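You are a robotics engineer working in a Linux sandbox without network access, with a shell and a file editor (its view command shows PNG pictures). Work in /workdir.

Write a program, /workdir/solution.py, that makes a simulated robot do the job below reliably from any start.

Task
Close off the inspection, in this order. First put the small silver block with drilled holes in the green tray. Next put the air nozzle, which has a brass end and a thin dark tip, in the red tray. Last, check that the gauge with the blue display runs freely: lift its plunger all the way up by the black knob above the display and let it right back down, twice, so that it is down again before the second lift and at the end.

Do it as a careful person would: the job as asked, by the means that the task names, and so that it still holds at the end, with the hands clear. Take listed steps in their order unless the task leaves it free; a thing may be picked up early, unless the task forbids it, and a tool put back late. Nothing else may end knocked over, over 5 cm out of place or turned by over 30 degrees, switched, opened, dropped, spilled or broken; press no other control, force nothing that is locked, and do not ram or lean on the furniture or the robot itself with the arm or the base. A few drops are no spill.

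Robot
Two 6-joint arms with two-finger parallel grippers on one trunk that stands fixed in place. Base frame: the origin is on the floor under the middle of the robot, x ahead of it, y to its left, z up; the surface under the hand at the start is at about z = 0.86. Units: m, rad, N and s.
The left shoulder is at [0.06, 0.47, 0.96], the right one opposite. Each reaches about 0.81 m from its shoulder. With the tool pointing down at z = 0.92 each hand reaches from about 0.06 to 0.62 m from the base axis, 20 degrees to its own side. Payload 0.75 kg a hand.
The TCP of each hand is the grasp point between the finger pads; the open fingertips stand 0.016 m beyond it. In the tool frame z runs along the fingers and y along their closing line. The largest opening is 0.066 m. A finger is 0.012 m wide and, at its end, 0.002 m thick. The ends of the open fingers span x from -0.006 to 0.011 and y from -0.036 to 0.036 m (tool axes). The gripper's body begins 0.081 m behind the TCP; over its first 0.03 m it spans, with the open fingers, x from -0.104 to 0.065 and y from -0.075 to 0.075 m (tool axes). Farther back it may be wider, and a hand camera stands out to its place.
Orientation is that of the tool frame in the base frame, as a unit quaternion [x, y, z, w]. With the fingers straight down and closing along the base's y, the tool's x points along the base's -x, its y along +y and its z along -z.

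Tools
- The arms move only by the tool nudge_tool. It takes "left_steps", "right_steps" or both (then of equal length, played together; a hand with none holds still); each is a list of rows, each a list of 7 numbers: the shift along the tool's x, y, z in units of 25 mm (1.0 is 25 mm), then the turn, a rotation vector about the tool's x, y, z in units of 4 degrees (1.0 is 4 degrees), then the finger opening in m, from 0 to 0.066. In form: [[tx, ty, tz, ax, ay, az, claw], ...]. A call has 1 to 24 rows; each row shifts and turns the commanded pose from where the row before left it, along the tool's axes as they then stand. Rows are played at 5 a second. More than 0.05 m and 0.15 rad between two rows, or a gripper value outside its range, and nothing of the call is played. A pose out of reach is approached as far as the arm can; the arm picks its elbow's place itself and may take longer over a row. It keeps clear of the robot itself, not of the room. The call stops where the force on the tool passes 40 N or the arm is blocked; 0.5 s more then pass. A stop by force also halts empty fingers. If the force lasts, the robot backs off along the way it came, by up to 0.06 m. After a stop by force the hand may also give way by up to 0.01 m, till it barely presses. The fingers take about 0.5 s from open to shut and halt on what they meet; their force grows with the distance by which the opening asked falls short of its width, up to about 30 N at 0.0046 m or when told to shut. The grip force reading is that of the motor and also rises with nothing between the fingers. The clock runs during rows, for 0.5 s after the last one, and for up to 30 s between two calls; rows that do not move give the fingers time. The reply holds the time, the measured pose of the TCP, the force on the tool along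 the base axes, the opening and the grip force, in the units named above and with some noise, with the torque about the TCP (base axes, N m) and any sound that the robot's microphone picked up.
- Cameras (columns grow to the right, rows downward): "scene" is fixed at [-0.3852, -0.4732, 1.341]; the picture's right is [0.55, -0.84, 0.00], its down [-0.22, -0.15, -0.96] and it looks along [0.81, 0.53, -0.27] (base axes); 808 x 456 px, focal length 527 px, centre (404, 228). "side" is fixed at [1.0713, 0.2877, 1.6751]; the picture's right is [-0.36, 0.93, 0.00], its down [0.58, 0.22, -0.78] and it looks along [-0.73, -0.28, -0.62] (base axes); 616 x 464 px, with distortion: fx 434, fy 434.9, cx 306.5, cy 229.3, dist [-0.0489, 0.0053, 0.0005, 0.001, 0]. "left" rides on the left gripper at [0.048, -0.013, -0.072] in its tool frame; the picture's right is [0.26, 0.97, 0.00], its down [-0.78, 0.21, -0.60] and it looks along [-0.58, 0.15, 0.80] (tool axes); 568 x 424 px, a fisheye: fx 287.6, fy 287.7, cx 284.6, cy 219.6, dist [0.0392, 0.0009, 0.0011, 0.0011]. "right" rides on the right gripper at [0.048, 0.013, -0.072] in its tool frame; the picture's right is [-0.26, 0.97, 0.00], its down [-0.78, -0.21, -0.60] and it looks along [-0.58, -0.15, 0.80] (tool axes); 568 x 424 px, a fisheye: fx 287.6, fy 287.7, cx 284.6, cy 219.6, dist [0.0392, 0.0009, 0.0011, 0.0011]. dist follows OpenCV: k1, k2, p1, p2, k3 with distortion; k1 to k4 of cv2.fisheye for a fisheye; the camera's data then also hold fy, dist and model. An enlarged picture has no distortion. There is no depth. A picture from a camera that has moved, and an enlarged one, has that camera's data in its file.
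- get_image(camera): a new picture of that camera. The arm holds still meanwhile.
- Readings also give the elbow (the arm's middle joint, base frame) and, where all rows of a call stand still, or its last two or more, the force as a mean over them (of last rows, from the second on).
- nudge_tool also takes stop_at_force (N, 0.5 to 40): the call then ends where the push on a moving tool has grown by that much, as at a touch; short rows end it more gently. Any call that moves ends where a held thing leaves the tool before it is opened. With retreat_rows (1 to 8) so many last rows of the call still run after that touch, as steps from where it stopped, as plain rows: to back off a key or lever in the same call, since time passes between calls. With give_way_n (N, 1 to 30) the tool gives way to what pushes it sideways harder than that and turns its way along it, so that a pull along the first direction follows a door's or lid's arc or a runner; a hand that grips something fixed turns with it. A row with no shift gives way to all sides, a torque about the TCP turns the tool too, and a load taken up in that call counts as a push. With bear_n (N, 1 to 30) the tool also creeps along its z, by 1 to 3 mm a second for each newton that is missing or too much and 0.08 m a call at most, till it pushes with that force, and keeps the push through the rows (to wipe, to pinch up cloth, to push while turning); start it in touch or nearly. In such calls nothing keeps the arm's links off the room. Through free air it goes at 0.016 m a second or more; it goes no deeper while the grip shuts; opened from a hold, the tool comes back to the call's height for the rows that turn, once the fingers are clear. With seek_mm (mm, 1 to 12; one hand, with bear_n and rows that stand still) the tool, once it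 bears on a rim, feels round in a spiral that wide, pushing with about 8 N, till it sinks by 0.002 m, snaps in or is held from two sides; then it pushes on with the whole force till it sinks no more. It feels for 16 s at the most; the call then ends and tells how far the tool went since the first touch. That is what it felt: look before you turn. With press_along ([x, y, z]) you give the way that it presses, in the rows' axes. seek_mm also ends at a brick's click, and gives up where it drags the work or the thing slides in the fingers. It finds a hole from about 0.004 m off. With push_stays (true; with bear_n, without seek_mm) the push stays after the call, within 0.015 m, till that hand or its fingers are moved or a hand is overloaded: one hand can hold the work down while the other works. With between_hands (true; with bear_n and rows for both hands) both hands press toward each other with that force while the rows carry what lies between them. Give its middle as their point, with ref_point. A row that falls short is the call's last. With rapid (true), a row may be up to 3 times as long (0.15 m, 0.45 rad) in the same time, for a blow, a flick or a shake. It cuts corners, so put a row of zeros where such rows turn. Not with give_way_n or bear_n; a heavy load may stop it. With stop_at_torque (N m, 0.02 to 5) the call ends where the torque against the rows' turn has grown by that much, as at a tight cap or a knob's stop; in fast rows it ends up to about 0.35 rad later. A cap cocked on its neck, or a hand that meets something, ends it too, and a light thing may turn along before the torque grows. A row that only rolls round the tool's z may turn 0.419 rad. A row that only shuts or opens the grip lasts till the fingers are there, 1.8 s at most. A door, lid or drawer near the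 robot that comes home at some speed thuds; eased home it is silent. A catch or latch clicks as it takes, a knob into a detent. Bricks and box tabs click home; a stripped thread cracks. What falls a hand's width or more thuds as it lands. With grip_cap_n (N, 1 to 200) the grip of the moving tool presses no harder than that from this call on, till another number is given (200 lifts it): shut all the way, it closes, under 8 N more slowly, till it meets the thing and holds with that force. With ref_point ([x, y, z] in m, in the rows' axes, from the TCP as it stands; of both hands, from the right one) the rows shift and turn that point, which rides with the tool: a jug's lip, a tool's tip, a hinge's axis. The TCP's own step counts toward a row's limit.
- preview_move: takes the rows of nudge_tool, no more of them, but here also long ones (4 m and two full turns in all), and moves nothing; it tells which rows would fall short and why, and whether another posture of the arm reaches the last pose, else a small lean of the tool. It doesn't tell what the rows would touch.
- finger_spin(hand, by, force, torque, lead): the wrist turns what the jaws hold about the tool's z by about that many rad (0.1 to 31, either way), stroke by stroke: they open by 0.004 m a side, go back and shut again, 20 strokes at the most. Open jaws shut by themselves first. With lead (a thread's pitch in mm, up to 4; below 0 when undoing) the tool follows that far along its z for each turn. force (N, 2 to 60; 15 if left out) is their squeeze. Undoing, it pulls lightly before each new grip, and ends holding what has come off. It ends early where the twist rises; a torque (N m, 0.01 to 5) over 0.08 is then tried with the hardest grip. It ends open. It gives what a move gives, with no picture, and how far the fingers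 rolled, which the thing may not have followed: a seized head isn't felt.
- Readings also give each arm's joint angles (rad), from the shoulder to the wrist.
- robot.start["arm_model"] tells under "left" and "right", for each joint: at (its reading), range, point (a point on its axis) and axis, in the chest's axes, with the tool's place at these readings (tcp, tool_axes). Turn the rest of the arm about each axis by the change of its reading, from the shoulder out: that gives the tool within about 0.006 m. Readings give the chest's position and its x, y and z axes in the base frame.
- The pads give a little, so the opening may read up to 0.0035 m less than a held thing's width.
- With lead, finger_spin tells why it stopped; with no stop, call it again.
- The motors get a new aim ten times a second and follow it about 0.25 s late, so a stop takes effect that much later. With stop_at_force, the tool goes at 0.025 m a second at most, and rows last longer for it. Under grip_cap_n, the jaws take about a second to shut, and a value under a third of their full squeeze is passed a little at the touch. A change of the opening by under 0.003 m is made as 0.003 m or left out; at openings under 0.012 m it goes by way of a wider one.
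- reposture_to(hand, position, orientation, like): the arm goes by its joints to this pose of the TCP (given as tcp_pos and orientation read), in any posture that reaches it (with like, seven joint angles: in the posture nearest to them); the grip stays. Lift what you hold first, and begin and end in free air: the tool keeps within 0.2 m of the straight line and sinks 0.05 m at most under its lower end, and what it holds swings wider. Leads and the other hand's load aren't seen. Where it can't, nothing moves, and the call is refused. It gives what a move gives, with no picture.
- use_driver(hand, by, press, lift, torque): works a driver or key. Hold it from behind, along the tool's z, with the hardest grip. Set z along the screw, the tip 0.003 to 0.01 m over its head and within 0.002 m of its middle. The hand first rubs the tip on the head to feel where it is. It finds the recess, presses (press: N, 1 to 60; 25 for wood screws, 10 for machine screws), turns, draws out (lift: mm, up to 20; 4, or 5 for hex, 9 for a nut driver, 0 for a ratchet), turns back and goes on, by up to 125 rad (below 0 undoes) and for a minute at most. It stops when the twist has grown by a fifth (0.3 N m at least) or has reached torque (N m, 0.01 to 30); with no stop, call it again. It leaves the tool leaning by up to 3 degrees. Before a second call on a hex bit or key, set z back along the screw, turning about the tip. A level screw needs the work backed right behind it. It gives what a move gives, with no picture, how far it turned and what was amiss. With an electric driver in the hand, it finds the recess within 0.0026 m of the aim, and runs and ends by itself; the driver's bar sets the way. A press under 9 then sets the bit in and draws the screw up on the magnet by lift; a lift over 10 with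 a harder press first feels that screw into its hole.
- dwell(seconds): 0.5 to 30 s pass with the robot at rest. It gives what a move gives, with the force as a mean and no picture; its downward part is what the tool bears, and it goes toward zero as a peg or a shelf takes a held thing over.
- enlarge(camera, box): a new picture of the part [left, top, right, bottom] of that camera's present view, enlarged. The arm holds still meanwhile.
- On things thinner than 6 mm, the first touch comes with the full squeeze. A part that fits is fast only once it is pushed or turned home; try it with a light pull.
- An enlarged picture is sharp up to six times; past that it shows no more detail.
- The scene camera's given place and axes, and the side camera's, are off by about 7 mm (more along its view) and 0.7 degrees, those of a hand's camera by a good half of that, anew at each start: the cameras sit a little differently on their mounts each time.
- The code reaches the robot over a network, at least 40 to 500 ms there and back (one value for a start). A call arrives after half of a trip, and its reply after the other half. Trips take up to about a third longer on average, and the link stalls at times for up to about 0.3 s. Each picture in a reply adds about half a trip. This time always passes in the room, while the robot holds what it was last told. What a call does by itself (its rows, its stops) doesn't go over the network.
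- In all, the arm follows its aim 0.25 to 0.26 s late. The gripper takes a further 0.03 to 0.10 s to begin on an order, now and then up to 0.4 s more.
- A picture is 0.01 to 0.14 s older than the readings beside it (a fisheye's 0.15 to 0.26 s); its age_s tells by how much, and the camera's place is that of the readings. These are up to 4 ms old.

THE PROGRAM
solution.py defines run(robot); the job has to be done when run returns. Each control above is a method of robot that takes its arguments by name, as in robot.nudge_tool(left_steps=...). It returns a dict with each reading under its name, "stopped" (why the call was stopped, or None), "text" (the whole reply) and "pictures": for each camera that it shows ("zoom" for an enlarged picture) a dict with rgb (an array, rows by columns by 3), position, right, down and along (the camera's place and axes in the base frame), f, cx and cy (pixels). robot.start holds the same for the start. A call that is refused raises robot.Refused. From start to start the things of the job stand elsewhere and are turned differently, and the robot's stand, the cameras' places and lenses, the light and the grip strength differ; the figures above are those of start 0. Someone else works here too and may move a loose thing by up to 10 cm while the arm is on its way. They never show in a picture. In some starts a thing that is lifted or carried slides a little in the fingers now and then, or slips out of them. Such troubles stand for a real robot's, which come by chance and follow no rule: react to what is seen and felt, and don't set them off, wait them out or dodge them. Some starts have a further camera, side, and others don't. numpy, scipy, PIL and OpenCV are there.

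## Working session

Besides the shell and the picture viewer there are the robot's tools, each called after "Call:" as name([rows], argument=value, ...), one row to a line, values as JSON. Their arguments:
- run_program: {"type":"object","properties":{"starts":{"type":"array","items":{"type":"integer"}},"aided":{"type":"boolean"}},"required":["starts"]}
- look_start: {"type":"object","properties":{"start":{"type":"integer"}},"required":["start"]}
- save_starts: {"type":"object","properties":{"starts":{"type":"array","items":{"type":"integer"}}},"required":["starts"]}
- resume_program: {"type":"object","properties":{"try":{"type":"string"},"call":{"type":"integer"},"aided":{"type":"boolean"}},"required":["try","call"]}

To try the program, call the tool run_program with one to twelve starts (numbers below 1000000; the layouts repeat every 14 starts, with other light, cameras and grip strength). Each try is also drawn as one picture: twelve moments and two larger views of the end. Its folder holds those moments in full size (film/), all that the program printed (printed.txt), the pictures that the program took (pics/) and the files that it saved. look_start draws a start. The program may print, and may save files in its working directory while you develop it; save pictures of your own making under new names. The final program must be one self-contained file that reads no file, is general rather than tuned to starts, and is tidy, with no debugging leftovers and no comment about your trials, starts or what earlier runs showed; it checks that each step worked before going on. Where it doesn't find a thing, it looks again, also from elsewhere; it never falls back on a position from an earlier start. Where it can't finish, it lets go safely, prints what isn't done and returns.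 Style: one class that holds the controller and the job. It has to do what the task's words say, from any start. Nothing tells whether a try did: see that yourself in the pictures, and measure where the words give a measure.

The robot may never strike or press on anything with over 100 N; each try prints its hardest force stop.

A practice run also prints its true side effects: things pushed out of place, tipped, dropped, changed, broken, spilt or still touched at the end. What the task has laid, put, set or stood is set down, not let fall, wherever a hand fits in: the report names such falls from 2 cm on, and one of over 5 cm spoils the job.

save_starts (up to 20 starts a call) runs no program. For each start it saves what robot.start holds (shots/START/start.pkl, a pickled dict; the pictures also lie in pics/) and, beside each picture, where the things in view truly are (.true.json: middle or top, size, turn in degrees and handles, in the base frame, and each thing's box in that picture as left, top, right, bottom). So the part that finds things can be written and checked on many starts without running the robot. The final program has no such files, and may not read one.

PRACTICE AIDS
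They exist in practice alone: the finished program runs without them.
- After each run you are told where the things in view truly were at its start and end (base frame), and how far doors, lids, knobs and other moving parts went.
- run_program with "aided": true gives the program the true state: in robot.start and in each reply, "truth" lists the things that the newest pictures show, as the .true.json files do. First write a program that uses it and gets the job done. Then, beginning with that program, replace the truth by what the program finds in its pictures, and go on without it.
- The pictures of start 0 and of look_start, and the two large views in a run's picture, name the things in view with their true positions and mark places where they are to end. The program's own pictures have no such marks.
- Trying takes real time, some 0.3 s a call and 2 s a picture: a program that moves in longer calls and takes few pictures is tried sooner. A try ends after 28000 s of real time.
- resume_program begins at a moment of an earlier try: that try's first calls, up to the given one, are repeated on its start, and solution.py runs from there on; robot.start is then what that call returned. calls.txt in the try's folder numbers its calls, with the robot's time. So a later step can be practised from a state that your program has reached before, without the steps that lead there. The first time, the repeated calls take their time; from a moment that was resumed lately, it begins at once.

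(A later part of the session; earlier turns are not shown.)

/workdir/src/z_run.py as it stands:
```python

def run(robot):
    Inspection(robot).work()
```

View /workdir/v/a.png

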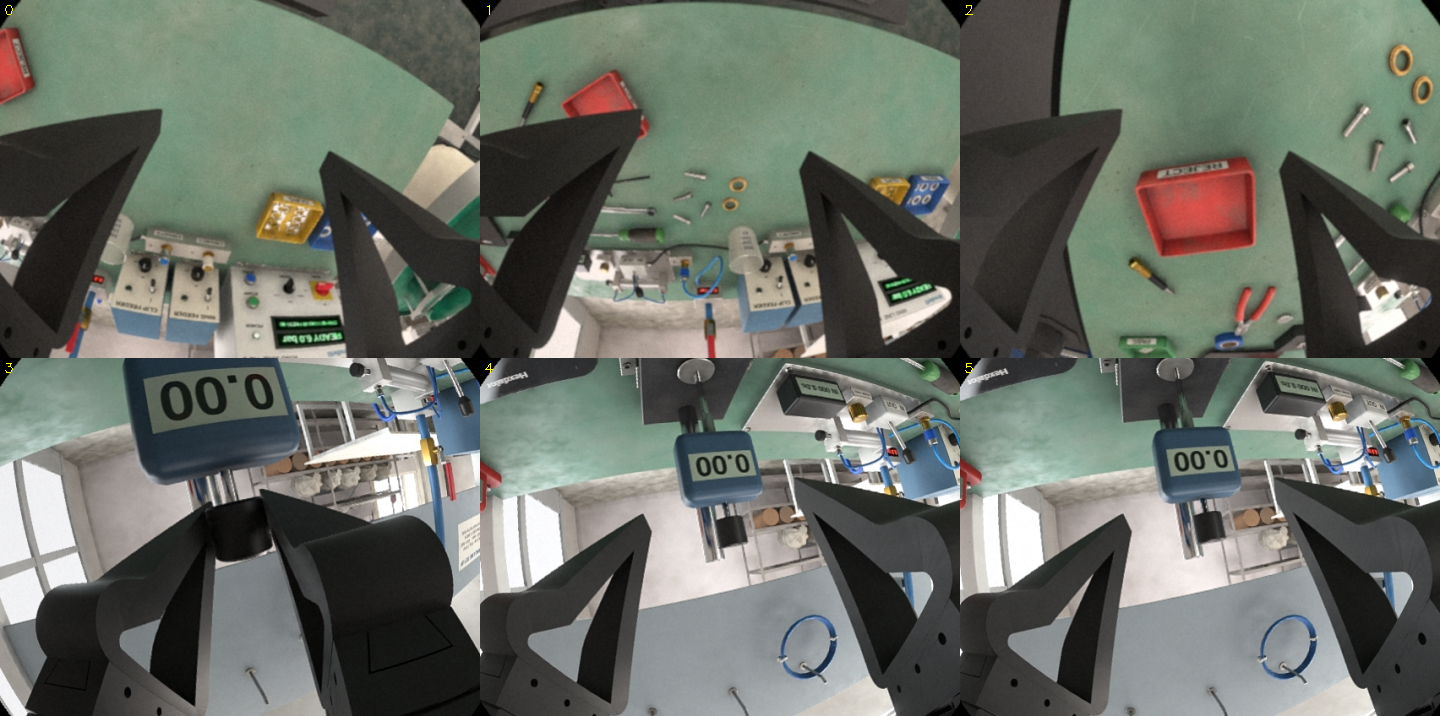

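```bash
cd /workdir && wc -l src/*.py && cat build.sh && cat dev_tail.py
```

```text
   53 src/a_head.py
   86 src/b_kin.py
   58 src/c_move.py
   78 src/d_cam.py
   89 src/e_cal.py
   90 src/f_find.py
   35 src/g_see_gauge.py
   65 src/h_search.py
  180 src/i_pick.py
   99 src/j_gauge.py
    3 src/z_run.py
  836 total
#!/bin/bash
# ./build.sh -> core.py ; ./build.sh dev -> solution.py with logging ; ./build.sh final -> clean solution.py
cd /workdir; cat src/[a-y]_*.py src/z_run.py > core.py
[ "$1" = dev ] && cat core.py dev_tail.py > solution.py
[ "$1" = final ] && cp core.py solution.py
python3 -m py_compile core.py

import pickle, json


class Dev(Inspection):
    """development wrapper: logs"""
    def __init__(self, robot):
        super().__init__(robot)
        self.views = []; self.f = open('dev.txt', 'w'); self.truth = robot.start.get('truth'); self.notes = []

    def say(self, *a):
        t = self.reply.get('time', self.reply.get('time_s', 0))
        print('%6.1f' % t, *[np.round(x, 4).tolist() if isinstance(x, (np.ndarray, float, np.floating)) else x for x in a], file=self.f, flush=True)

    def tr(self, key):
        for t in self.truth or []:
            if key in t['name']: return t

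    def send(self, arm, rows):
        ok = super().send(arm, rows)
        r = self.reply
        self.say('   send', arm.name[0], len(rows), 'op %.3f' % arm.opening, 'p', self.true_pose(arm)[:3, 3], 'w %.4f' % self.width(arm), 'F', r[arm.name + '_force'], r['stopped'] or '', 'lag%.0f' % (1000 * (arm.aim[2] - self.read_pose(arm)[2, 3])))
        if 'sound' in r['text'] or 'hear' in r['text'] or 'left the' in r['text']: self.say('   TEXT', r['text'][-300:].replace('\n', ' | '))
        return ok

    def look(self, arm):
        self.send(arm, [[0] * 6 + [arm.opening]])
        q = self.robot.get_image(camera=arm.name)
        self.truth = q.get('truth')
        v = self.make_view(arm, q["pictures"][arm.name], self.width(arm))
        self.views.append((arm.name, q["pictures"][arm.name], self.width(arm), arm.offsets, arm.rise, arm.mount, self.truth))
        v.k = len(self.views) - 1
        self.say('look', v.k)
        return v

    def calibrate(self, arm, views):
        ok = super().calibrate(arm, views)
        self.say('calib', arm.name, ok, np.degrees(arm.offsets).round(1), 'rise', arm.rise, 'mount', (arm.mount - arm.given_mount)[:3, 3])
        return ok

    def spot(self, view, thing, least):
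        ok = super().spot(view, thing, least)
        t = self.tr({'block': 'drilled', 'nozzle': 'air nozzle', 'green tray': 'green pass', 'red tray': 'red reject'}[thing.name])
        if least < .9 or ok:
            self.say(' spot', getattr(view, 'k', -1), thing.name, ok, thing.place, *(('truth', t['centre'], round(np.radians(t['yaw']), 2), t.get('tilt')) if t and least < .9 else ()))
        return ok

    def knob_above(self, view, d):
        k = super().knob_above(view, d); t = self.tr('gauge')
        self.say(' gauge', d, k, *(('truth', t['handles'], t['now']) if t else ()))
        return k


    def run_to_stop(self, arm, way):
        r = super().run_to_stop(arm, way)
        if self.truth: self.look(arm)
        self.say('<run_to_stop', r, self.reply[arm.name + '_joint angles'], (self.tr('gauge') or {}).get('now'))
        return r


def _wrap(name):
    def f(self, *a, **k):
        self.say('>' + name, *[getattr(x, 'name', '') for x in a])
        r = getattr(Inspection, name)(self, *a, **k)
        if isinstance(r, np.ndarray) and r.shape == (4, 4): s = r[:3, 3]
        elif isinstance(r, SimpleNamespace): s = ''
        else: s = r
        self.say('<' + name, s, *((a[0].station, a[0].flip, self.true_pose(a[0])[:3, 3], self.tr('drilled' if a[0].held is self.block else 'air noz')) if name == 'see_held' else ()))
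        return r
    setattr(Dev, name, f)


for _n in 'see_held pick set_down touch_down home_in search free_place deliver stroke find_gauge lies_in'.split():
    if hasattr(Inspection, _n): _wrap(_n)


def run(robot):
    d = Dev(robot)
    try:
        d.work()
    finally:
        pickle.dump((robot.start, d.views), open('views.pkl', 'wb'))
```

```bash
cd /workdir && cat src/a_head.py src/b_kin.py src/c_move.py src/d_cam.py src/e_cal.py
```

```text
"""Close off the inspection: block to the green tray, nozzle to the red tray, work the gauge twice.

Everything is found with the hand cameras. Each arm first calibrates its joint offsets and its
camera's mount on the bench's own texture and on its fingertips. Poses are 4 x 4 matrices in the
base frame; a "true" pose has that calibration applied, a "read" pose is as the motors tell it.
"""
from types import SimpleNamespace

import cv2
import numpy as np
from scipy.optimize import least_squares
from scipy.spatial.transform import Rotation

UP = np.array([0.0, 0.0, 1.0])


class Inspection:
    BENCH = 0.86                  # height of the bench top
    OPEN = 0.066                  # largest opening
    TIP = 0.016                   # the fingertips lie this far beyond the TCP
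    PAD = 0.003                   # the middle of the pads lies this far along the tool's x
    REACH = 0.59                  # from shoulder to wrist, with the elbow still bent
    ROLL = 2.85                   # usable turn of the last joint
    HOVER = 0.046                 # height of the fingertips on their way over the bench and the trays
    FLOOR = 0.004                 # height of a tray's floor
    SAG = 0.04                    # how far the hand trails below its aim on the way up, for each metre of reach
    SURVEY = ((0.27, 0.24, 1.16, 0.26), (0.27, 0.1, 1.16, 0.26), (0.38, 0.26, 1.14, 0.26),
              (0.32, 0.2, 1.0, 1.57), (0.3, 0.15, 1.0, -0.52))    # x, outward y, z, inward heading
    DISPLAY_AREA = 0.048 * 0.022  # of the gauge's window
    KNOB_BEHIND = 0.013           # from that window back to the plunger's axis

    def __init__(self, robot):
        self.robot = robot
        self.reply = robot.start
        self.arms = {name: self.make_arm(name) for name in ("right", "left")}
        self.block = SimpleNamespace(
            name="block", length=0.064, width=0.022, period=np.pi, grip_at=0.0, bias=0.0, least_fit=0.55,
            parts={"silver": self.prism([(0.032, 0.011)], [0.012])}, place=None)
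        self.nozzle = SimpleNamespace(
            name="nozzle", length=0.1, width=0.0135, period=2 * np.pi, grip_at=-0.021, bias=0.003, least_fit=0.5,
            parts={"brass": self.prism([(0.018, 0.0075)], [0.008]) - [0.032, 0, 0],
                   "black": self.prism([(0.02, 0.0058)], [0.007]) + [0.006, 0, 0]}, place=None)
        self.green_tray, self.red_tray = (SimpleNamespace(
            name=colour + " tray", length=0.11, period=np.pi, least_fit=0.7,
            parts={colour: self.prism([(0.055, 0.046), (0.051, 0.05)], [0.0, 0.03])}, place=None)
            for colour in ("green", "red"))
        self.things = (self.block, self.nozzle, self.green_tray, self.red_tray)

    @staticmethod
    def prism(corners, heights):
        """The corners of an upright shape that is mirrored about x and y."""
        return np.array([[a * x, b * y, z] for x, y in corners for a in (-1, 1) for b in (-1, 1) for z in heights])

    # ------------------------------------------------------------------ kinematics

    @staticmethod
    def frame(position, axes):
        pose = np.eye(4)
        pose[:3, :3], pose[:3, 3] = axes, position
        return pose

    @staticmethod
    def carry_over(pose, points):
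        return np.asarray(points) @ pose[:3, :3].T + pose[:3, 3]

    @staticmethod
    def wrap(angle, period=2 * np.pi):
        return (angle + period / 2) % period - period / 2

    @staticmethod
    def level(angle):
        return np.array([np.cos(angle), np.sin(angle), 0.0])

    @classmethod
    def tool(cls, position, heading, pitch=0.0, bank=0.0):
        """A tool pose whose camera looks toward heading; pitch swings the fingers from down toward there."""
        return cls.frame(position, Rotation.from_euler("ZXY", [heading, bank, np.pi - pitch]).as_matrix())

    @classmethod
    def camera_frame(cls, picture):
        axes = np.array([picture["right"], picture["down"], picture["along"]], float).T
        return cls.frame(picture["position"], Rotation.from_matrix(axes).as_matrix())

    def make_arm(self, name):
        start = self.robot.start
        model = start["arm_model"][name]
        chain = np.array([model["point"][1], model["point"][3], model["point"][5], model["tcp"]])
        arm = SimpleNamespace(name=name, side=1 if name == "left" else -1, opening=self.OPEN,
                              shoulder=np.add(start["chest position"], chain[0]),
                              links=np.linalg.norm(np.diff(chain, axis=0), axis=1),
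                              offsets=np.zeros(6), rise=0.0, calibrated=False, held=None, station=0.0, flip=0.0)
        arm.home = self.read_pose(arm)
        arm.aim, arm.command = arm.home[:3, 3], arm.home[:3, :3]
        arm.given_mount = np.linalg.inv(arm.home) @ self.camera_frame(start["pictures"][name])
        arm.mount = arm.given_mount
        arm.bench_colour = np.median(self.colours(start["pictures"][name])[40:170, 190:380], axis=(0, 1))
        return arm

    def joints_of(self, arm, pose):
        """Azimuth, upper arm elevation, elbow bend, forearm roll, wrist pitch and wrist roll for a pose."""
        upper, fore, hand = arm.links
        wrist = pose[:3, 3] - hand * pose[:3, 2] - arm.shoulder
        span = np.linalg.norm(wrist)
        azimuth, rise = np.arctan2(wrist[1], wrist[0]), np.arcsin(wrist[2] / span)
        first = rise + np.arccos(min(1.0, (upper ** 2 + span ** 2 - fore ** 2) / (2 * upper * span)))
        second = rise - np.arccos(min(1.0, (fore ** 2 + span ** 2 - upper ** 2) / (2 * fore * span)))
        rest = (Rotation.from_euler("ZY", [azimuth, -second]).inv() * Rotation.from_matrix(pose[:3, :3])
                * Rotation.from_euler("Y", -np.pi / 2))
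        return np.r_[azimuth, first, second - first, rest.as_euler("XYX")]

    def pose_of(self, arm, joints):
        upper, fore, hand = arm.links
        forearm = Rotation.from_euler("ZY", [joints[0], -joints[1] - joints[2]])
        axes = (forearm * Rotation.from_euler("XYX", joints[3:]) * Rotation.from_euler("Y", np.pi / 2)).as_matrix()
        elbow = arm.shoulder + upper * (np.cos(joints[1]) * self.level(joints[0]) + np.sin(joints[1]) * UP)
        return self.frame(elbow + forearm.apply([fore, 0, 0]) + hand * axes[:, 2], axes)

    def read_pose(self, arm):
        axes = Rotation.from_quat(self.reply[arm.name + "_orientation"]).as_matrix()
        return self.frame(self.reply[arm.name + "_tcp_pos"], axes)

    def true_of(self, arm, joints):
        return self.frame(arm.rise * UP, np.eye(3)) @ self.pose_of(arm, joints + arm.offsets)

    def true_pose(self, arm):
        return self.true_of(arm, self.joints_of(arm, self.read_pose(arm)))

    def joints_for(self, arm, pose):
        return self.joints_of(arm, self.frame(-arm.rise * UP, np.eye(3)) @ pose) - arm.offsets

    def reaches(self, arm, pose):
        if np.linalg.norm(pose[:3, 3] - arm.links[2] * pose[:3, 2] - arm.shoulder) > self.REACH:
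            return False
        joints = self.joints_for(arm, pose)
        return abs(joints[3]) < 1.2 and 0.2 < joints[4] < 2.1 and abs(joints[5]) < self.ROLL

    def width(self, arm):
        return self.reply[arm.name + "_width"]

    # ------------------------------------------------------------------ motion

    def swing_and_twist(self, arm, pose):
        """A pose's lean off the vertical, and its heading counted on from the arm's own direction."""
        lean = np.cross(-UP, pose[:3, 2])
        lean *= np.arccos(np.clip(-pose[2, 2], -1, 1)) / max(np.linalg.norm(lean), 1e-9)
        back = Rotation.from_rotvec(-lean).apply(pose[:3, 0])
        out = pose[:3, 3] - arm.shoulder
        azimuth = np.arctan2(out[1], out[0])
        return np.r_[lean, azimuth + self.wrap(np.arctan2(-back[1], -back[0]) - azimuth)]

    def send(self, arm, rows):
        """Play rows; tells whether they all ran."""
        for first in range(0, len(rows), 24):
            steps = [[float(value) for value in row] for row in rows[first:first + 24]]
            self.reply = self.robot.nudge_tool(**{arm.name + "_steps": steps})
            if self.reply["stopped"]:
                arm.aim, arm.command = self.read_pose(arm)[:3, 3], self.read_pose(arm)[:3, :3]
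                return False
        return True

    def step(self, arm, pose, pace=0.03):
        """Shift the command by what the hand lacks of a true pose, along a straight line."""
        now, goal = self.read_pose(arm), self.pose_of(arm, self.joints_for(arm, pose))
        shift = goal[:3, 3] - now[:3, 3]
        begin = self.swing_and_twist(arm, self.frame(now[:3, 3], arm.command))
        turn = self.swing_and_twist(arm, goal) - self.swing_and_twist(arm, now)
        count = int(max(1, np.ceil(np.linalg.norm(shift) / pace), np.ceil(np.abs(turn).sum() / 0.135)))
        rows = []
        for index in range(1, count + 1):
            along = begin + turn * index / count
            axes = Rotation.from_rotvec(along[:3]).as_matrix() @ self.tool(np.zeros(3), along[3])[:3, :3]
            rows.append(np.r_[arm.command.T @ shift / count / 0.025,
                              Rotation.from_matrix(arm.command.T @ axes).as_rotvec(degrees=True) / 4, arm.opening])
            arm.command = axes
        arm.aim = arm.aim + shift
        return self.send(arm, rows)

    def shift(self, arm, by, count=1):
        arm.aim = arm.aim + by
        return self.send(arm, [np.r_[arm.command.T @ by / count / 0.025, 0, 0, 0, arm.opening]] * count)

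    def miss(self, arm, pose):
        return np.linalg.norm(self.true_pose(arm)[:3, 3] - pose[:3, 3])

    def move(self, arm, pose, within=0.02, pace=0.03, tries=4):
        """Go to a true pose, and take up the joints' sag until the hand is within that distance of it."""
        for _ in range(tries):
            if not self.step(arm, pose, pace):
                return False
            if self.miss(arm, pose) < within:
                break
        return True

    def grip(self, arm, opening, rows=3):
        arm.opening = opening
        self.send(arm, [[0] * 6 + [opening]] * rows)

    # ------------------------------------------------------------------ cameras

    @staticmethod
    def pixels(lens, points):
        """Where points in a fisheye camera's frame show in its picture."""
        radius = np.maximum(np.hypot(points[..., 0], points[..., 1]), 1e-9)
        angle = np.arctan2(radius, points[..., 2])
        scale = angle * np.polyval([*lens["dist"][::-1], 1.0], angle ** 2) / radius
        return points[..., :2] * scale[..., None] * [lens["f"], lens["fy"]] + [lens["cx"], lens["cy"]]

    @staticmethod
    def rays(lens, pixels):
        flat = (np.asarray(pixels, float) - [lens["cx"], lens["cy"]]) / [lens["f"], lens["fy"]]
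        radius = angle = np.maximum(np.linalg.norm(flat, axis=-1, keepdims=True), 1e-9)
        for _ in range(6):
            angle = radius / np.polyval([*lens["dist"][::-1], 1.0], angle ** 2)
        return np.concatenate([flat / radius * np.sin(angle), np.cos(angle)], axis=-1)

    @staticmethod
    def sample(image, pixels):
        flat = np.float32(pixels).reshape(-1, pixels.shape[-2], 2)
        values = cv2.remap(image, flat[..., 0], flat[..., 1], cv2.INTER_LINEAR)
        return values.reshape(pixels.shape[:-1] + image.shape[2:])

    def eye(self, view):
        return self.true_of(view.arm, view.joints) @ view.arm.mount

    def project(self, view, points):
        return self.pixels(view.lens, self.carry_over(np.linalg.inv(self.eye(view)), points))

    @staticmethod
    def onto_level(eye, rays, height):
        rays = rays @ eye[:3, :3].T
        return eye[:2, 3] + rays[..., :2] * (height - eye[2, 3]) / np.minimum(rays[..., 2:], -0.05)

    @staticmethod
    def colours(picture):
        """How green, how yellow and how light each pixel is, on a log scale."""
        logs = np.log(cv2.GaussianBlur(np.float32(picture["rgb"]), (0, 0), 0.8) + 3)
        return np.dstack([logs[..., 1] - logs[..., 0], logs[..., 1] - logs[..., 2], logs.mean(axis=2)])

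    def make_view(self, arm, picture, width):
        """A picture with the arm's joints, and its colours taken relative to the bench's."""
        hand = self.camera_frame(picture) @ np.linalg.inv(arm.given_mount)
        colour = self.colours(picture) - arm.bench_colour
        bare = np.all(abs(colour) < [0.08, 0.07, 0.4], axis=2)
        if bare.sum() > 5000:
            colour -= np.median(colour[bare], axis=0)
        view = SimpleNamespace(arm=arm, lens=picture, joints=self.joints_of(arm, hand), width=width,
                               green=colour[..., 0], yellow=colour[..., 1], light=colour[..., 2])
        view.clear = self.clear_pixels(view)
        return view

    def look(self, arm):
        self.send(arm, [[0] * 6 + [arm.opening]])
        picture = self.robot.get_image(camera=arm.name)["pictures"][arm.name]
        return self.make_view(arm, picture, self.width(arm))

    def clear_pixels(self, view):
        """The part of a picture that the fingers and the lens's rim leave free."""
        clear = np.zeros(view.light.shape, np.uint8)
        clear[2:-2, 2:-2] = cv2.erode(np.uint8(view.lens["rgb"].max(axis=2) > 2), np.ones((5, 5)))[2:-2, 2:-2]
        to_camera = np.linalg.inv(view.arm.mount)
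        for side in (-1, 1):
            slices = []
            for depth in np.linspace(-0.002, 0.075, 12):
                half, thick = 0.0075 + 0.135 * depth, 0.003 + 0.62 * depth
                slices.append([[self.PAD + x, side * (view.width / 2 + y), self.TIP - depth]
                               for x in (-half, 0, half) for y in (-0.001, thick / 2, thick)])
            outline = self.pixels(view.lens, self.carry_over(to_camera, np.array(slices)))
            for near, far in zip(outline, outline[1:]):
                cv2.fillConvexPoly(clear, cv2.convexHull(np.int32(np.r_[near, far])), 0)
        return clear

    @staticmethod
    def bench_pixels(view):
        return np.uint8((abs(view.green) < 0.16) & (abs(view.yellow) < 0.1) & (abs(view.light) < 0.45))

    # ------------------------------------------------------------------ calibration

    def fingertips(self, views):
        """Rays to the near corners of the open fingertips, which are dark in every view."""
        light = np.max([view.light for view in views], axis=0)
        top, bottom, left, right, zoom = 80, 290, 110, 460, 4
        light = cv2.resize(light[top:bottom, left:right], None, fx=zoom, fy=zoom, interpolation=cv2.INTER_CUBIC)
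        dark = cv2.morphologyEx(np.uint8(light < -0.3), cv2.MORPH_OPEN, np.ones((3, 3)))
        _, labels, stats, _ = cv2.connectedComponentsWithStats(dark)
        fingers = sorted(1 + np.argsort(stats[1:, cv2.CC_STAT_AREA])[-2:], key=lambda label: stats[label, 0])
        corners = []
        for side, label in zip((-1, 1), fingers):
            rows, columns = np.nonzero(labels == label)
            best = np.argmin(rows + 0.4 * side * columns)
            corners.append([(columns[best] + 0.5) / zoom - 0.5 + left, (rows[best] + 0.5) / zoom - 0.5 + top])
        return self.rays(views[0].lens, corners)

    def bench_texture(self, view, grid):
        """The bench's fine pattern as seen from straight above, and where it is in view."""
        pixels = self.project(view, grid)
        bare = cv2.morphologyEx(self.bench_pixels(view), cv2.MORPH_CLOSE, np.ones((5, 5))) & self.clear_pixels(view)
        place = self.eye(view)[:3, 3]
        valid = np.float32(self.sample(cv2.erode(bare, np.ones((7, 7))), pixels))
        valid *= np.linalg.norm(grid[..., :2] - place[:2], axis=-1) < 1.3 * (place[2] - self.BENCH)
        light = self.sample(view.light, pixels) * valid
        fine, coarse = (cv2.GaussianBlur(light, (0, 0), sigma) / (cv2.GaussianBlur(valid, (0, 0), sigma) + 1e-4)
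                        for sigma in (1.0, 5.0))
        return np.clip(fine - coarse, -0.05, 0.05) * valid, valid

    def bench_matches(self, views, search):
        """For each pair of views, the rays under which both see the same patches of the bench."""
        cell, half = 0.001, 20
        middle = np.mean([self.eye(view)[1, 3] for view in views])
        xs, ys = np.arange(0.15, 0.65, cell), np.arange(middle - 0.45, middle + 0.45, cell)
        grid = np.stack(np.broadcast_arrays(xs[:, None], ys, self.BENCH), axis=-1)
        maps = [self.bench_texture(view, grid) for view in views]
        matches, wide = [], half + search
        for one, (patches, valid) in enumerate(maps):
            for other, (field, also_valid) in enumerate(maps[:one]):
                shared = cv2.blur(valid * also_valid, (2 * half + 1,) * 2)[wide:-wide:22, wide:-wide:22] > 0.9
                pairs = []
                for row, column in np.argwhere(shared) * 22 + wide:
                    score = cv2.matchTemplate(field[row - wide:row + wide + 1, column - wide:column + wide + 1],
                                              patches[row - half:row + half + 1, column - half:column + half + 1],
                                              cv2.TM_CCOEFF_NORMED)
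                    _, peak, _, (v, u) = cv2.minMaxLoc(score)
                    if peak > 0.5 and 0 < min(u, v) and max(u, v) < 2 * search:
                        sides = np.array([score[u - 1:u + 2:2, v], score[u, v - 1:v + 2:2]])
                        fine = (sides[:, 1] - sides[:, 0]) / (4 * peak - 2 * sides.sum(axis=1) + 1e-6)
                        pairs.append([grid[row, column], grid[row, column] + cell * np.r_[fine + [u, v] - search, 0]])
                if len(pairs) > 3:
                    ends = zip((one, other), np.swapaxes(pairs, 0, 1))
                    matches.append([(index, self.carry_over(np.linalg.inv(self.eye(views[index])), points))
                                    for index, points in ends])
        return matches

    def calibrate(self, arm, views):
        """Fit joint offsets and camera mount so that the views agree; tells whether they then do."""
        spread = np.r_[0.02, 0.012, 0.015, 0.05, 0.03, 0.06, [0.005] * 3, [0.006] * 3, 0.003]
        corners = np.array([[self.PAD + 0.006, side * self.OPEN / 2, self.TIP] for side in (-1, 1)])
        tips = self.fingertips(views)

        def adopt(values):
            values = values * spread
            arm.offsets, arm.rise = values[:6], values[12]
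            arm.mount = arm.given_mount @ self.frame(values[6:9], Rotation.from_rotvec(values[9:12]).as_matrix())

        def gaps(matches):
            eyes = [self.eye(view) for view in views]
            return np.concatenate([np.subtract(*(self.onto_level(eyes[index], rays, self.BENCH) for index, rays in pair))
                                   for pair in matches] + [np.zeros((0, 2))])

        def errors(values, matches):
            adopt(values)
            seen = self.carry_over(np.linalg.inv(arm.mount), corners)
            off = seen / np.linalg.norm(seen, axis=1, keepdims=True) - tips
            robust = gaps(matches).ravel() / 0.001
            return np.r_[0.5 * np.sign(robust) * np.sqrt(np.log1p(robust ** 2)), off.ravel() / 0.002, values]

        values, matches = least_squares(errors, np.zeros(len(spread)), args=([],)).x, []
        for search in (32, 16, 5):
            adopt(values)
            matches = self.bench_matches(views, search)
            values = least_squares(errors, values, args=(matches,), max_nfev=25).x
        adopt(values)
        agreeing = np.linalg.norm(gaps(matches), axis=1) < 0.0015
        arm.calibrated = agreeing.sum() > 40 and agreeing.mean() > 0.6
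        return arm.calibrated
```

```bash
cd /workdir && cat src/f_find.py src/g_see_gauge.py src/h_search.py
```

```text
    # ------------------------------------------------------------------ finding things on the bench

    @staticmethod
    def shade(view, name):
        """How surely each pixel has the colour of that name, from 0 to 1."""
        green, yellow, light = view.green, view.yellow, view.light
        ramps = {"silver": [(green, -0.07, -0.15), (green, -0.55, -0.4), (yellow, 0.12, 0.04), (light, -0.15, 0.1)],
                 "brass": [(yellow, 0.12, 0.3), (green, -0.1, -0.25), (green, -0.95, -0.75)],
                 "black": [(green + yellow + 0.1 * np.minimum(light, 0), -0.12, -0.28), (green, -0.7, -0.5)],
                 "green": [(yellow, 0.07, 0.15), (green, -0.12, 0.0)],
                 "red": [(green, -0.4, -0.65), (yellow, 0.3, 0.2)],
                 "blue": [(yellow, -0.14, -0.24), (green, -0.1, 0.0)]}[name]
        return np.prod([np.clip((values - none) / (full - none), 0, 1) for values, none, full in ramps], axis=0)

    def top_view(self, view, images, middle, size, cell):
        """Images of a view laid out on the bench; rows run along y and columns along x."""
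        xs, ys = (middle[axis] + np.arange(-size[axis] / 2, size[axis] / 2, cell) for axis in (0, 1))
        pixels = self.project(view, np.stack(np.broadcast_arrays(xs, ys[:, None], self.BENCH), axis=-1))
        return np.array([xs[0], ys[0]]), [self.sample(np.float32(image), pixels) for image in images]

    def standing_at(self, place):
        return self.frame([place[0], place[1], self.BENCH], Rotation.from_euler("Z", place[2]).as_matrix())

    @staticmethod
    def climb(score, place, stride):
        """Pattern search over x, y and turn."""
        ways = [np.array(way) - 1 for way in np.ndindex(3, 3, 3) if 0 < sum(abs(np.array(way) - 1)) < 3]
        best = score(place)
        for _ in range(5):
            while True:
                scores = [score(place + way * stride) for way in ways]
                if max(scores) < best + 0.5:
                    break
                best, place = max(scores), place + ways[np.argmax(scores)] * stride
            stride = stride / 2
        return place

    def fit_outline(self, view, thing, shades, middle):
        """Places (x, y, turn) about there at which the thing's outline covers its colours, and how well."""
        cell, eye, parts = thing.length / 100, self.eye(view)[:3, 3], list(thing.parts.values())
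        origin, (visible, *shades) = self.top_view(view, [view.clear, *shades], middle, [2.4 * thing.length] * 2, cell)
        evidence = [(2 * shade - 1) * visible for shade in shades]

        def covered(place, corners):
            cos, sin = np.cos(place[2]), np.sin(place[2])
            flat = corners[:, :2] @ [[cos, sin], [-sin, cos]] + place[:2]
            flat = eye[:2] + (flat - eye[:2]) / (1 - corners[:, 2:] / (eye[2] - self.BENCH))
            hull = cv2.convexHull(np.int32((flat - origin) / cell * 16))
            return cv2.fillConvexPoly(np.zeros(visible.shape, np.uint8), hull, 1, shift=4)

        def score(place):
            return sum(cv2.sumElems(cv2.copyTo(votes, covered(place, corners)))[0]
                       for votes, corners in zip(evidence, parts))

        along, _, height = parts[0].mean(axis=0)
        middle = eye[:2] + (middle - eye[:2]) * (1 - height / (eye[2] - self.BENCH))
        guess = max((np.r_[middle - along * self.level(turn)[:2], turn] for turn in np.arange(0, thing.period, 0.15)),
                    key=score)
        guesses = [guess, guess + [0, 0, np.pi / 2]]
        if thing.place is not None and np.linalg.norm(thing.place[:2] - middle) < thing.length / 2:
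            guesses.append(thing.place)
        for guess in guesses:
            place, fits, shown = self.climb(score, guess, 8 * np.array([cell, cell, 0.016])), [], []
            for shade, corners in zip(shades, parts):
                inside = covered(place, corners)
                around = cv2.dilate(inside, np.ones((13, 13))) - inside
                shown.append((inside * visible).sum() / max(1, inside.sum()))
                fits.append((inside * shade * visible).sum() / (1 + ((inside + around * shade) * visible).sum()))
            yield SimpleNamespace(place=place, fit=min(fits), shown=min(shown))

    def holes_seen(self, view, place):
        """How many of the block's four holes show as dark spots on its top."""
        spots = [[[[along + gap + dx, side + dy, 0.012] for dx in (-0.0012, 0, 0.0012) for dy in (-0.0012, 0, 0.0012)]
                  for gap in (-0.0065, 0, 0.0065)] for side in (-0.004, 0.004) for along in 0.015 * np.arange(-1.5, 2)]
        pixels = self.project(view, self.carry_over(self.standing_at(place), spots))
        light = self.sample(view.light, pixels).min(axis=2)
        dark = (np.minimum(light[:, 0], light[:, 2]) - light[:, 1] > 0.12) & self.sample(view.clear, pixels).all(axis=(1, 2))
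        return dark.reshape(2, 4).sum(axis=1).max()

    def candidates(self, view, thing):
        """Fits of the thing to each patch of its main colour on the near part of the bench."""
        cell, eye = 0.002, self.eye(view)[:3, 3]
        shades = [self.shade(view, name) for name in thing.parts]
        area = cv2.contourArea(cv2.convexHull(np.float32(next(iter(thing.parts.values()))[:, :2]))) / cell ** 2
        origin, (patches,) = self.top_view(view, [shades[0] * view.clear], (0.37, eye[1]), (0.44, 0.8), cell)
        _, _, stats, middles = cv2.connectedComponentsWithStats(np.uint8(patches > 0.5))
        return [found for size, middle in zip(stats[1:, cv2.CC_STAT_AREA], origin + cell * middles[1:])
                if 0.12 * area < size < 3 * area and np.linalg.norm(middle - eye[:2]) < 0.1 + eye[2] - self.BENCH
                for found in self.fit_outline(view, thing, shades, middle)]

    # ------------------------------------------------------------------ finding the gauge

    def front_view(self, view, image, x, ys, zs):
        """An image of a view laid on an upright plane across the bench; rows run along z and columns along y."""
        return self.sample(np.float32(image), self.project(view, np.stack(np.broadcast_arrays(x, ys, zs[:, None]), -1)))

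    def displays(self, view):
        """Middles of the oblong windows in blue bodies; how large a window looks tells how far off it is."""
        cell, ahead, eye = 0.0005, 0.2, self.eye(view)[:3, 3]
        ys, zs = np.arange(-0.2, 0.2, cell), np.arange(-0.22, 0.08, cell)
        blue = self.front_view(view, self.shade(view, "blue") * view.clear, eye[0] + ahead, eye[1] + ys, eye[2] + zs)
        blue = np.uint8(blue > 0.5)
        for outline in cv2.findContours(blue, cv2.RETR_EXTERNAL, cv2.CHAIN_APPROX_SIMPLE)[0]:
            if cv2.contourArea(outline) < 500:
                continue
            body = cv2.fillConvexPoly(np.zeros_like(blue), cv2.convexHull(outline), 1)
            windows = cv2.morphologyEx(body & (1 - blue), cv2.MORPH_OPEN, np.ones((5, 5)))
            for window in cv2.findContours(windows, cv2.RETR_EXTERNAL, cv2.CHAIN_APPROX_NONE)[0]:
                window = cv2.convexHull(window)
                (column, row), sides, _ = cv2.minAreaRect(window)
                area = cv2.contourArea(window) + cv2.arcLength(window, True) / 2
                if 1.7 < max(sides) / min(sides) < 2.9 and area > 0.88 * np.prod(sides) and 0.18 < area / body.sum() < 0.5:
                    scale = np.sqrt(self.DISPLAY_AREA / area) / cell
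                    yield eye + scale * np.array([ahead, ys[0] + cell * column, zs[0] + cell * row])

    def knob_above(self, view, display):
        """The middle of the black knob over a display, or None."""
        cell, x = 0.0005, display[0] + self.KNOB_BEHIND
        ys, zs = display[1] + np.arange(-0.018, 0.018, cell), display[2] + np.arange(0.028, 0.11, cell)
        dark = np.clip((-0.85 - view.light) / 0.4, 0, 1) * (1 - self.shade(view, "blue"))
        votes = self.front_view(view, (2 * dark - 1) * view.clear, x, ys, zs)
        cover = cv2.blur(votes, (37, 37), borderType=cv2.BORDER_CONSTANT)
        rows, columns = np.nonzero(cover > cover.max() - 0.03)
        return np.array([x, ys[columns].mean(), zs[rows].mean()]) if cover.max() > 0.5 else None

    # ------------------------------------------------------------------ keeping track of things

    def spot(self, view, thing, least_shown):
        """Note where the view shows the thing; tells whether it does."""
        def merit(found):
            return found.fit + 0.02 * (thing.place is not None and
                                       abs(self.wrap(found.place[2] - thing.place[2], thing.period)) < 0.3)

        finds = [found for found in self.candidates(view, thing)
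                 if found.fit > thing.least_fit and found.shown > least_shown
                 and (thing is not self.block or self.holes_seen(view, found.place) >= 2)]
        if finds:
            thing.place = max(finds, key=merit).place
        return bool(finds)

    def take_over(self, arm):
        """Clear the bench of the other arm; on first use, survey the bench and calibrate."""
        for other in self.arms.values():
            if other is not arm:
                self.withdraw(other)
        views = [self.make_view(arm, self.robot.start["pictures"][arm.name], self.OPEN)]
        for shift in (0.0, 0.04):
            if arm.calibrated:
                return
            for x, y, z, heading in self.SURVEY:
                self.move(arm, self.tool([x + shift, arm.side * (y + shift), z], -arm.side * heading), tries=1)
                views.append(self.look(arm))
            if self.calibrate(arm, views):
                for view in views:
                    view.clear = self.clear_pixels(view)
                    for thing in self.things:
                        self.spot(view, thing, 0.9)
        if not arm.calibrated:
            raise RuntimeError(f"the {arm.name} hand's views of the bench do not agree")

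    def azimuth(self, arm, point):
        return np.arctan2(point[1] - arm.shoulder[1], point[0] - arm.shoulder[0])

    def view_of(self, arm, point, turn=0.0):
        """Take a picture of the bench round a point from well above."""
        for pitch in np.arange(0, 0.9, 0.1):
            pose = self.tool([point[0], point[1], self.BENCH], self.azimuth(arm, point) + turn, pitch)
            pose[:3, 3] -= 0.21 * pose[:3, 2]
            if self.reaches(arm, pose):
                self.move(arm, pose, within=0.04)
                break
        return self.look(arm)

    def search(self, arm, thing):
        """Look for a thing where it was last seen, then along the arm's side of the bench."""
        points = [(x, arm.side * y) for x in (0.3, 0.42) for y in (0.0, 0.2, 0.42)]
        if thing.place is not None:
            points = [thing.place[:2]] + sorted(points, key=lambda point: np.linalg.norm(point - thing.place[:2]))
        for turn in (0.0, -0.5 * arm.side):
            for point in points:
                view = self.view_of(arm, point, turn)
                if self.spot(view, thing, 0.8):
                    return view
        raise RuntimeError(f"the {thing.name} is nowhere to be seen")

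    def lies_in(self, thing, tray):
        corners = self.carry_over(self.standing_at(thing.place), np.concatenate(list(thing.parts.values())))
        inside = self.carry_over(np.linalg.inv(self.standing_at(tray.place)), corners)
        return bool(np.all(abs(inside[:, :2]) < [0.054, 0.049]))
```

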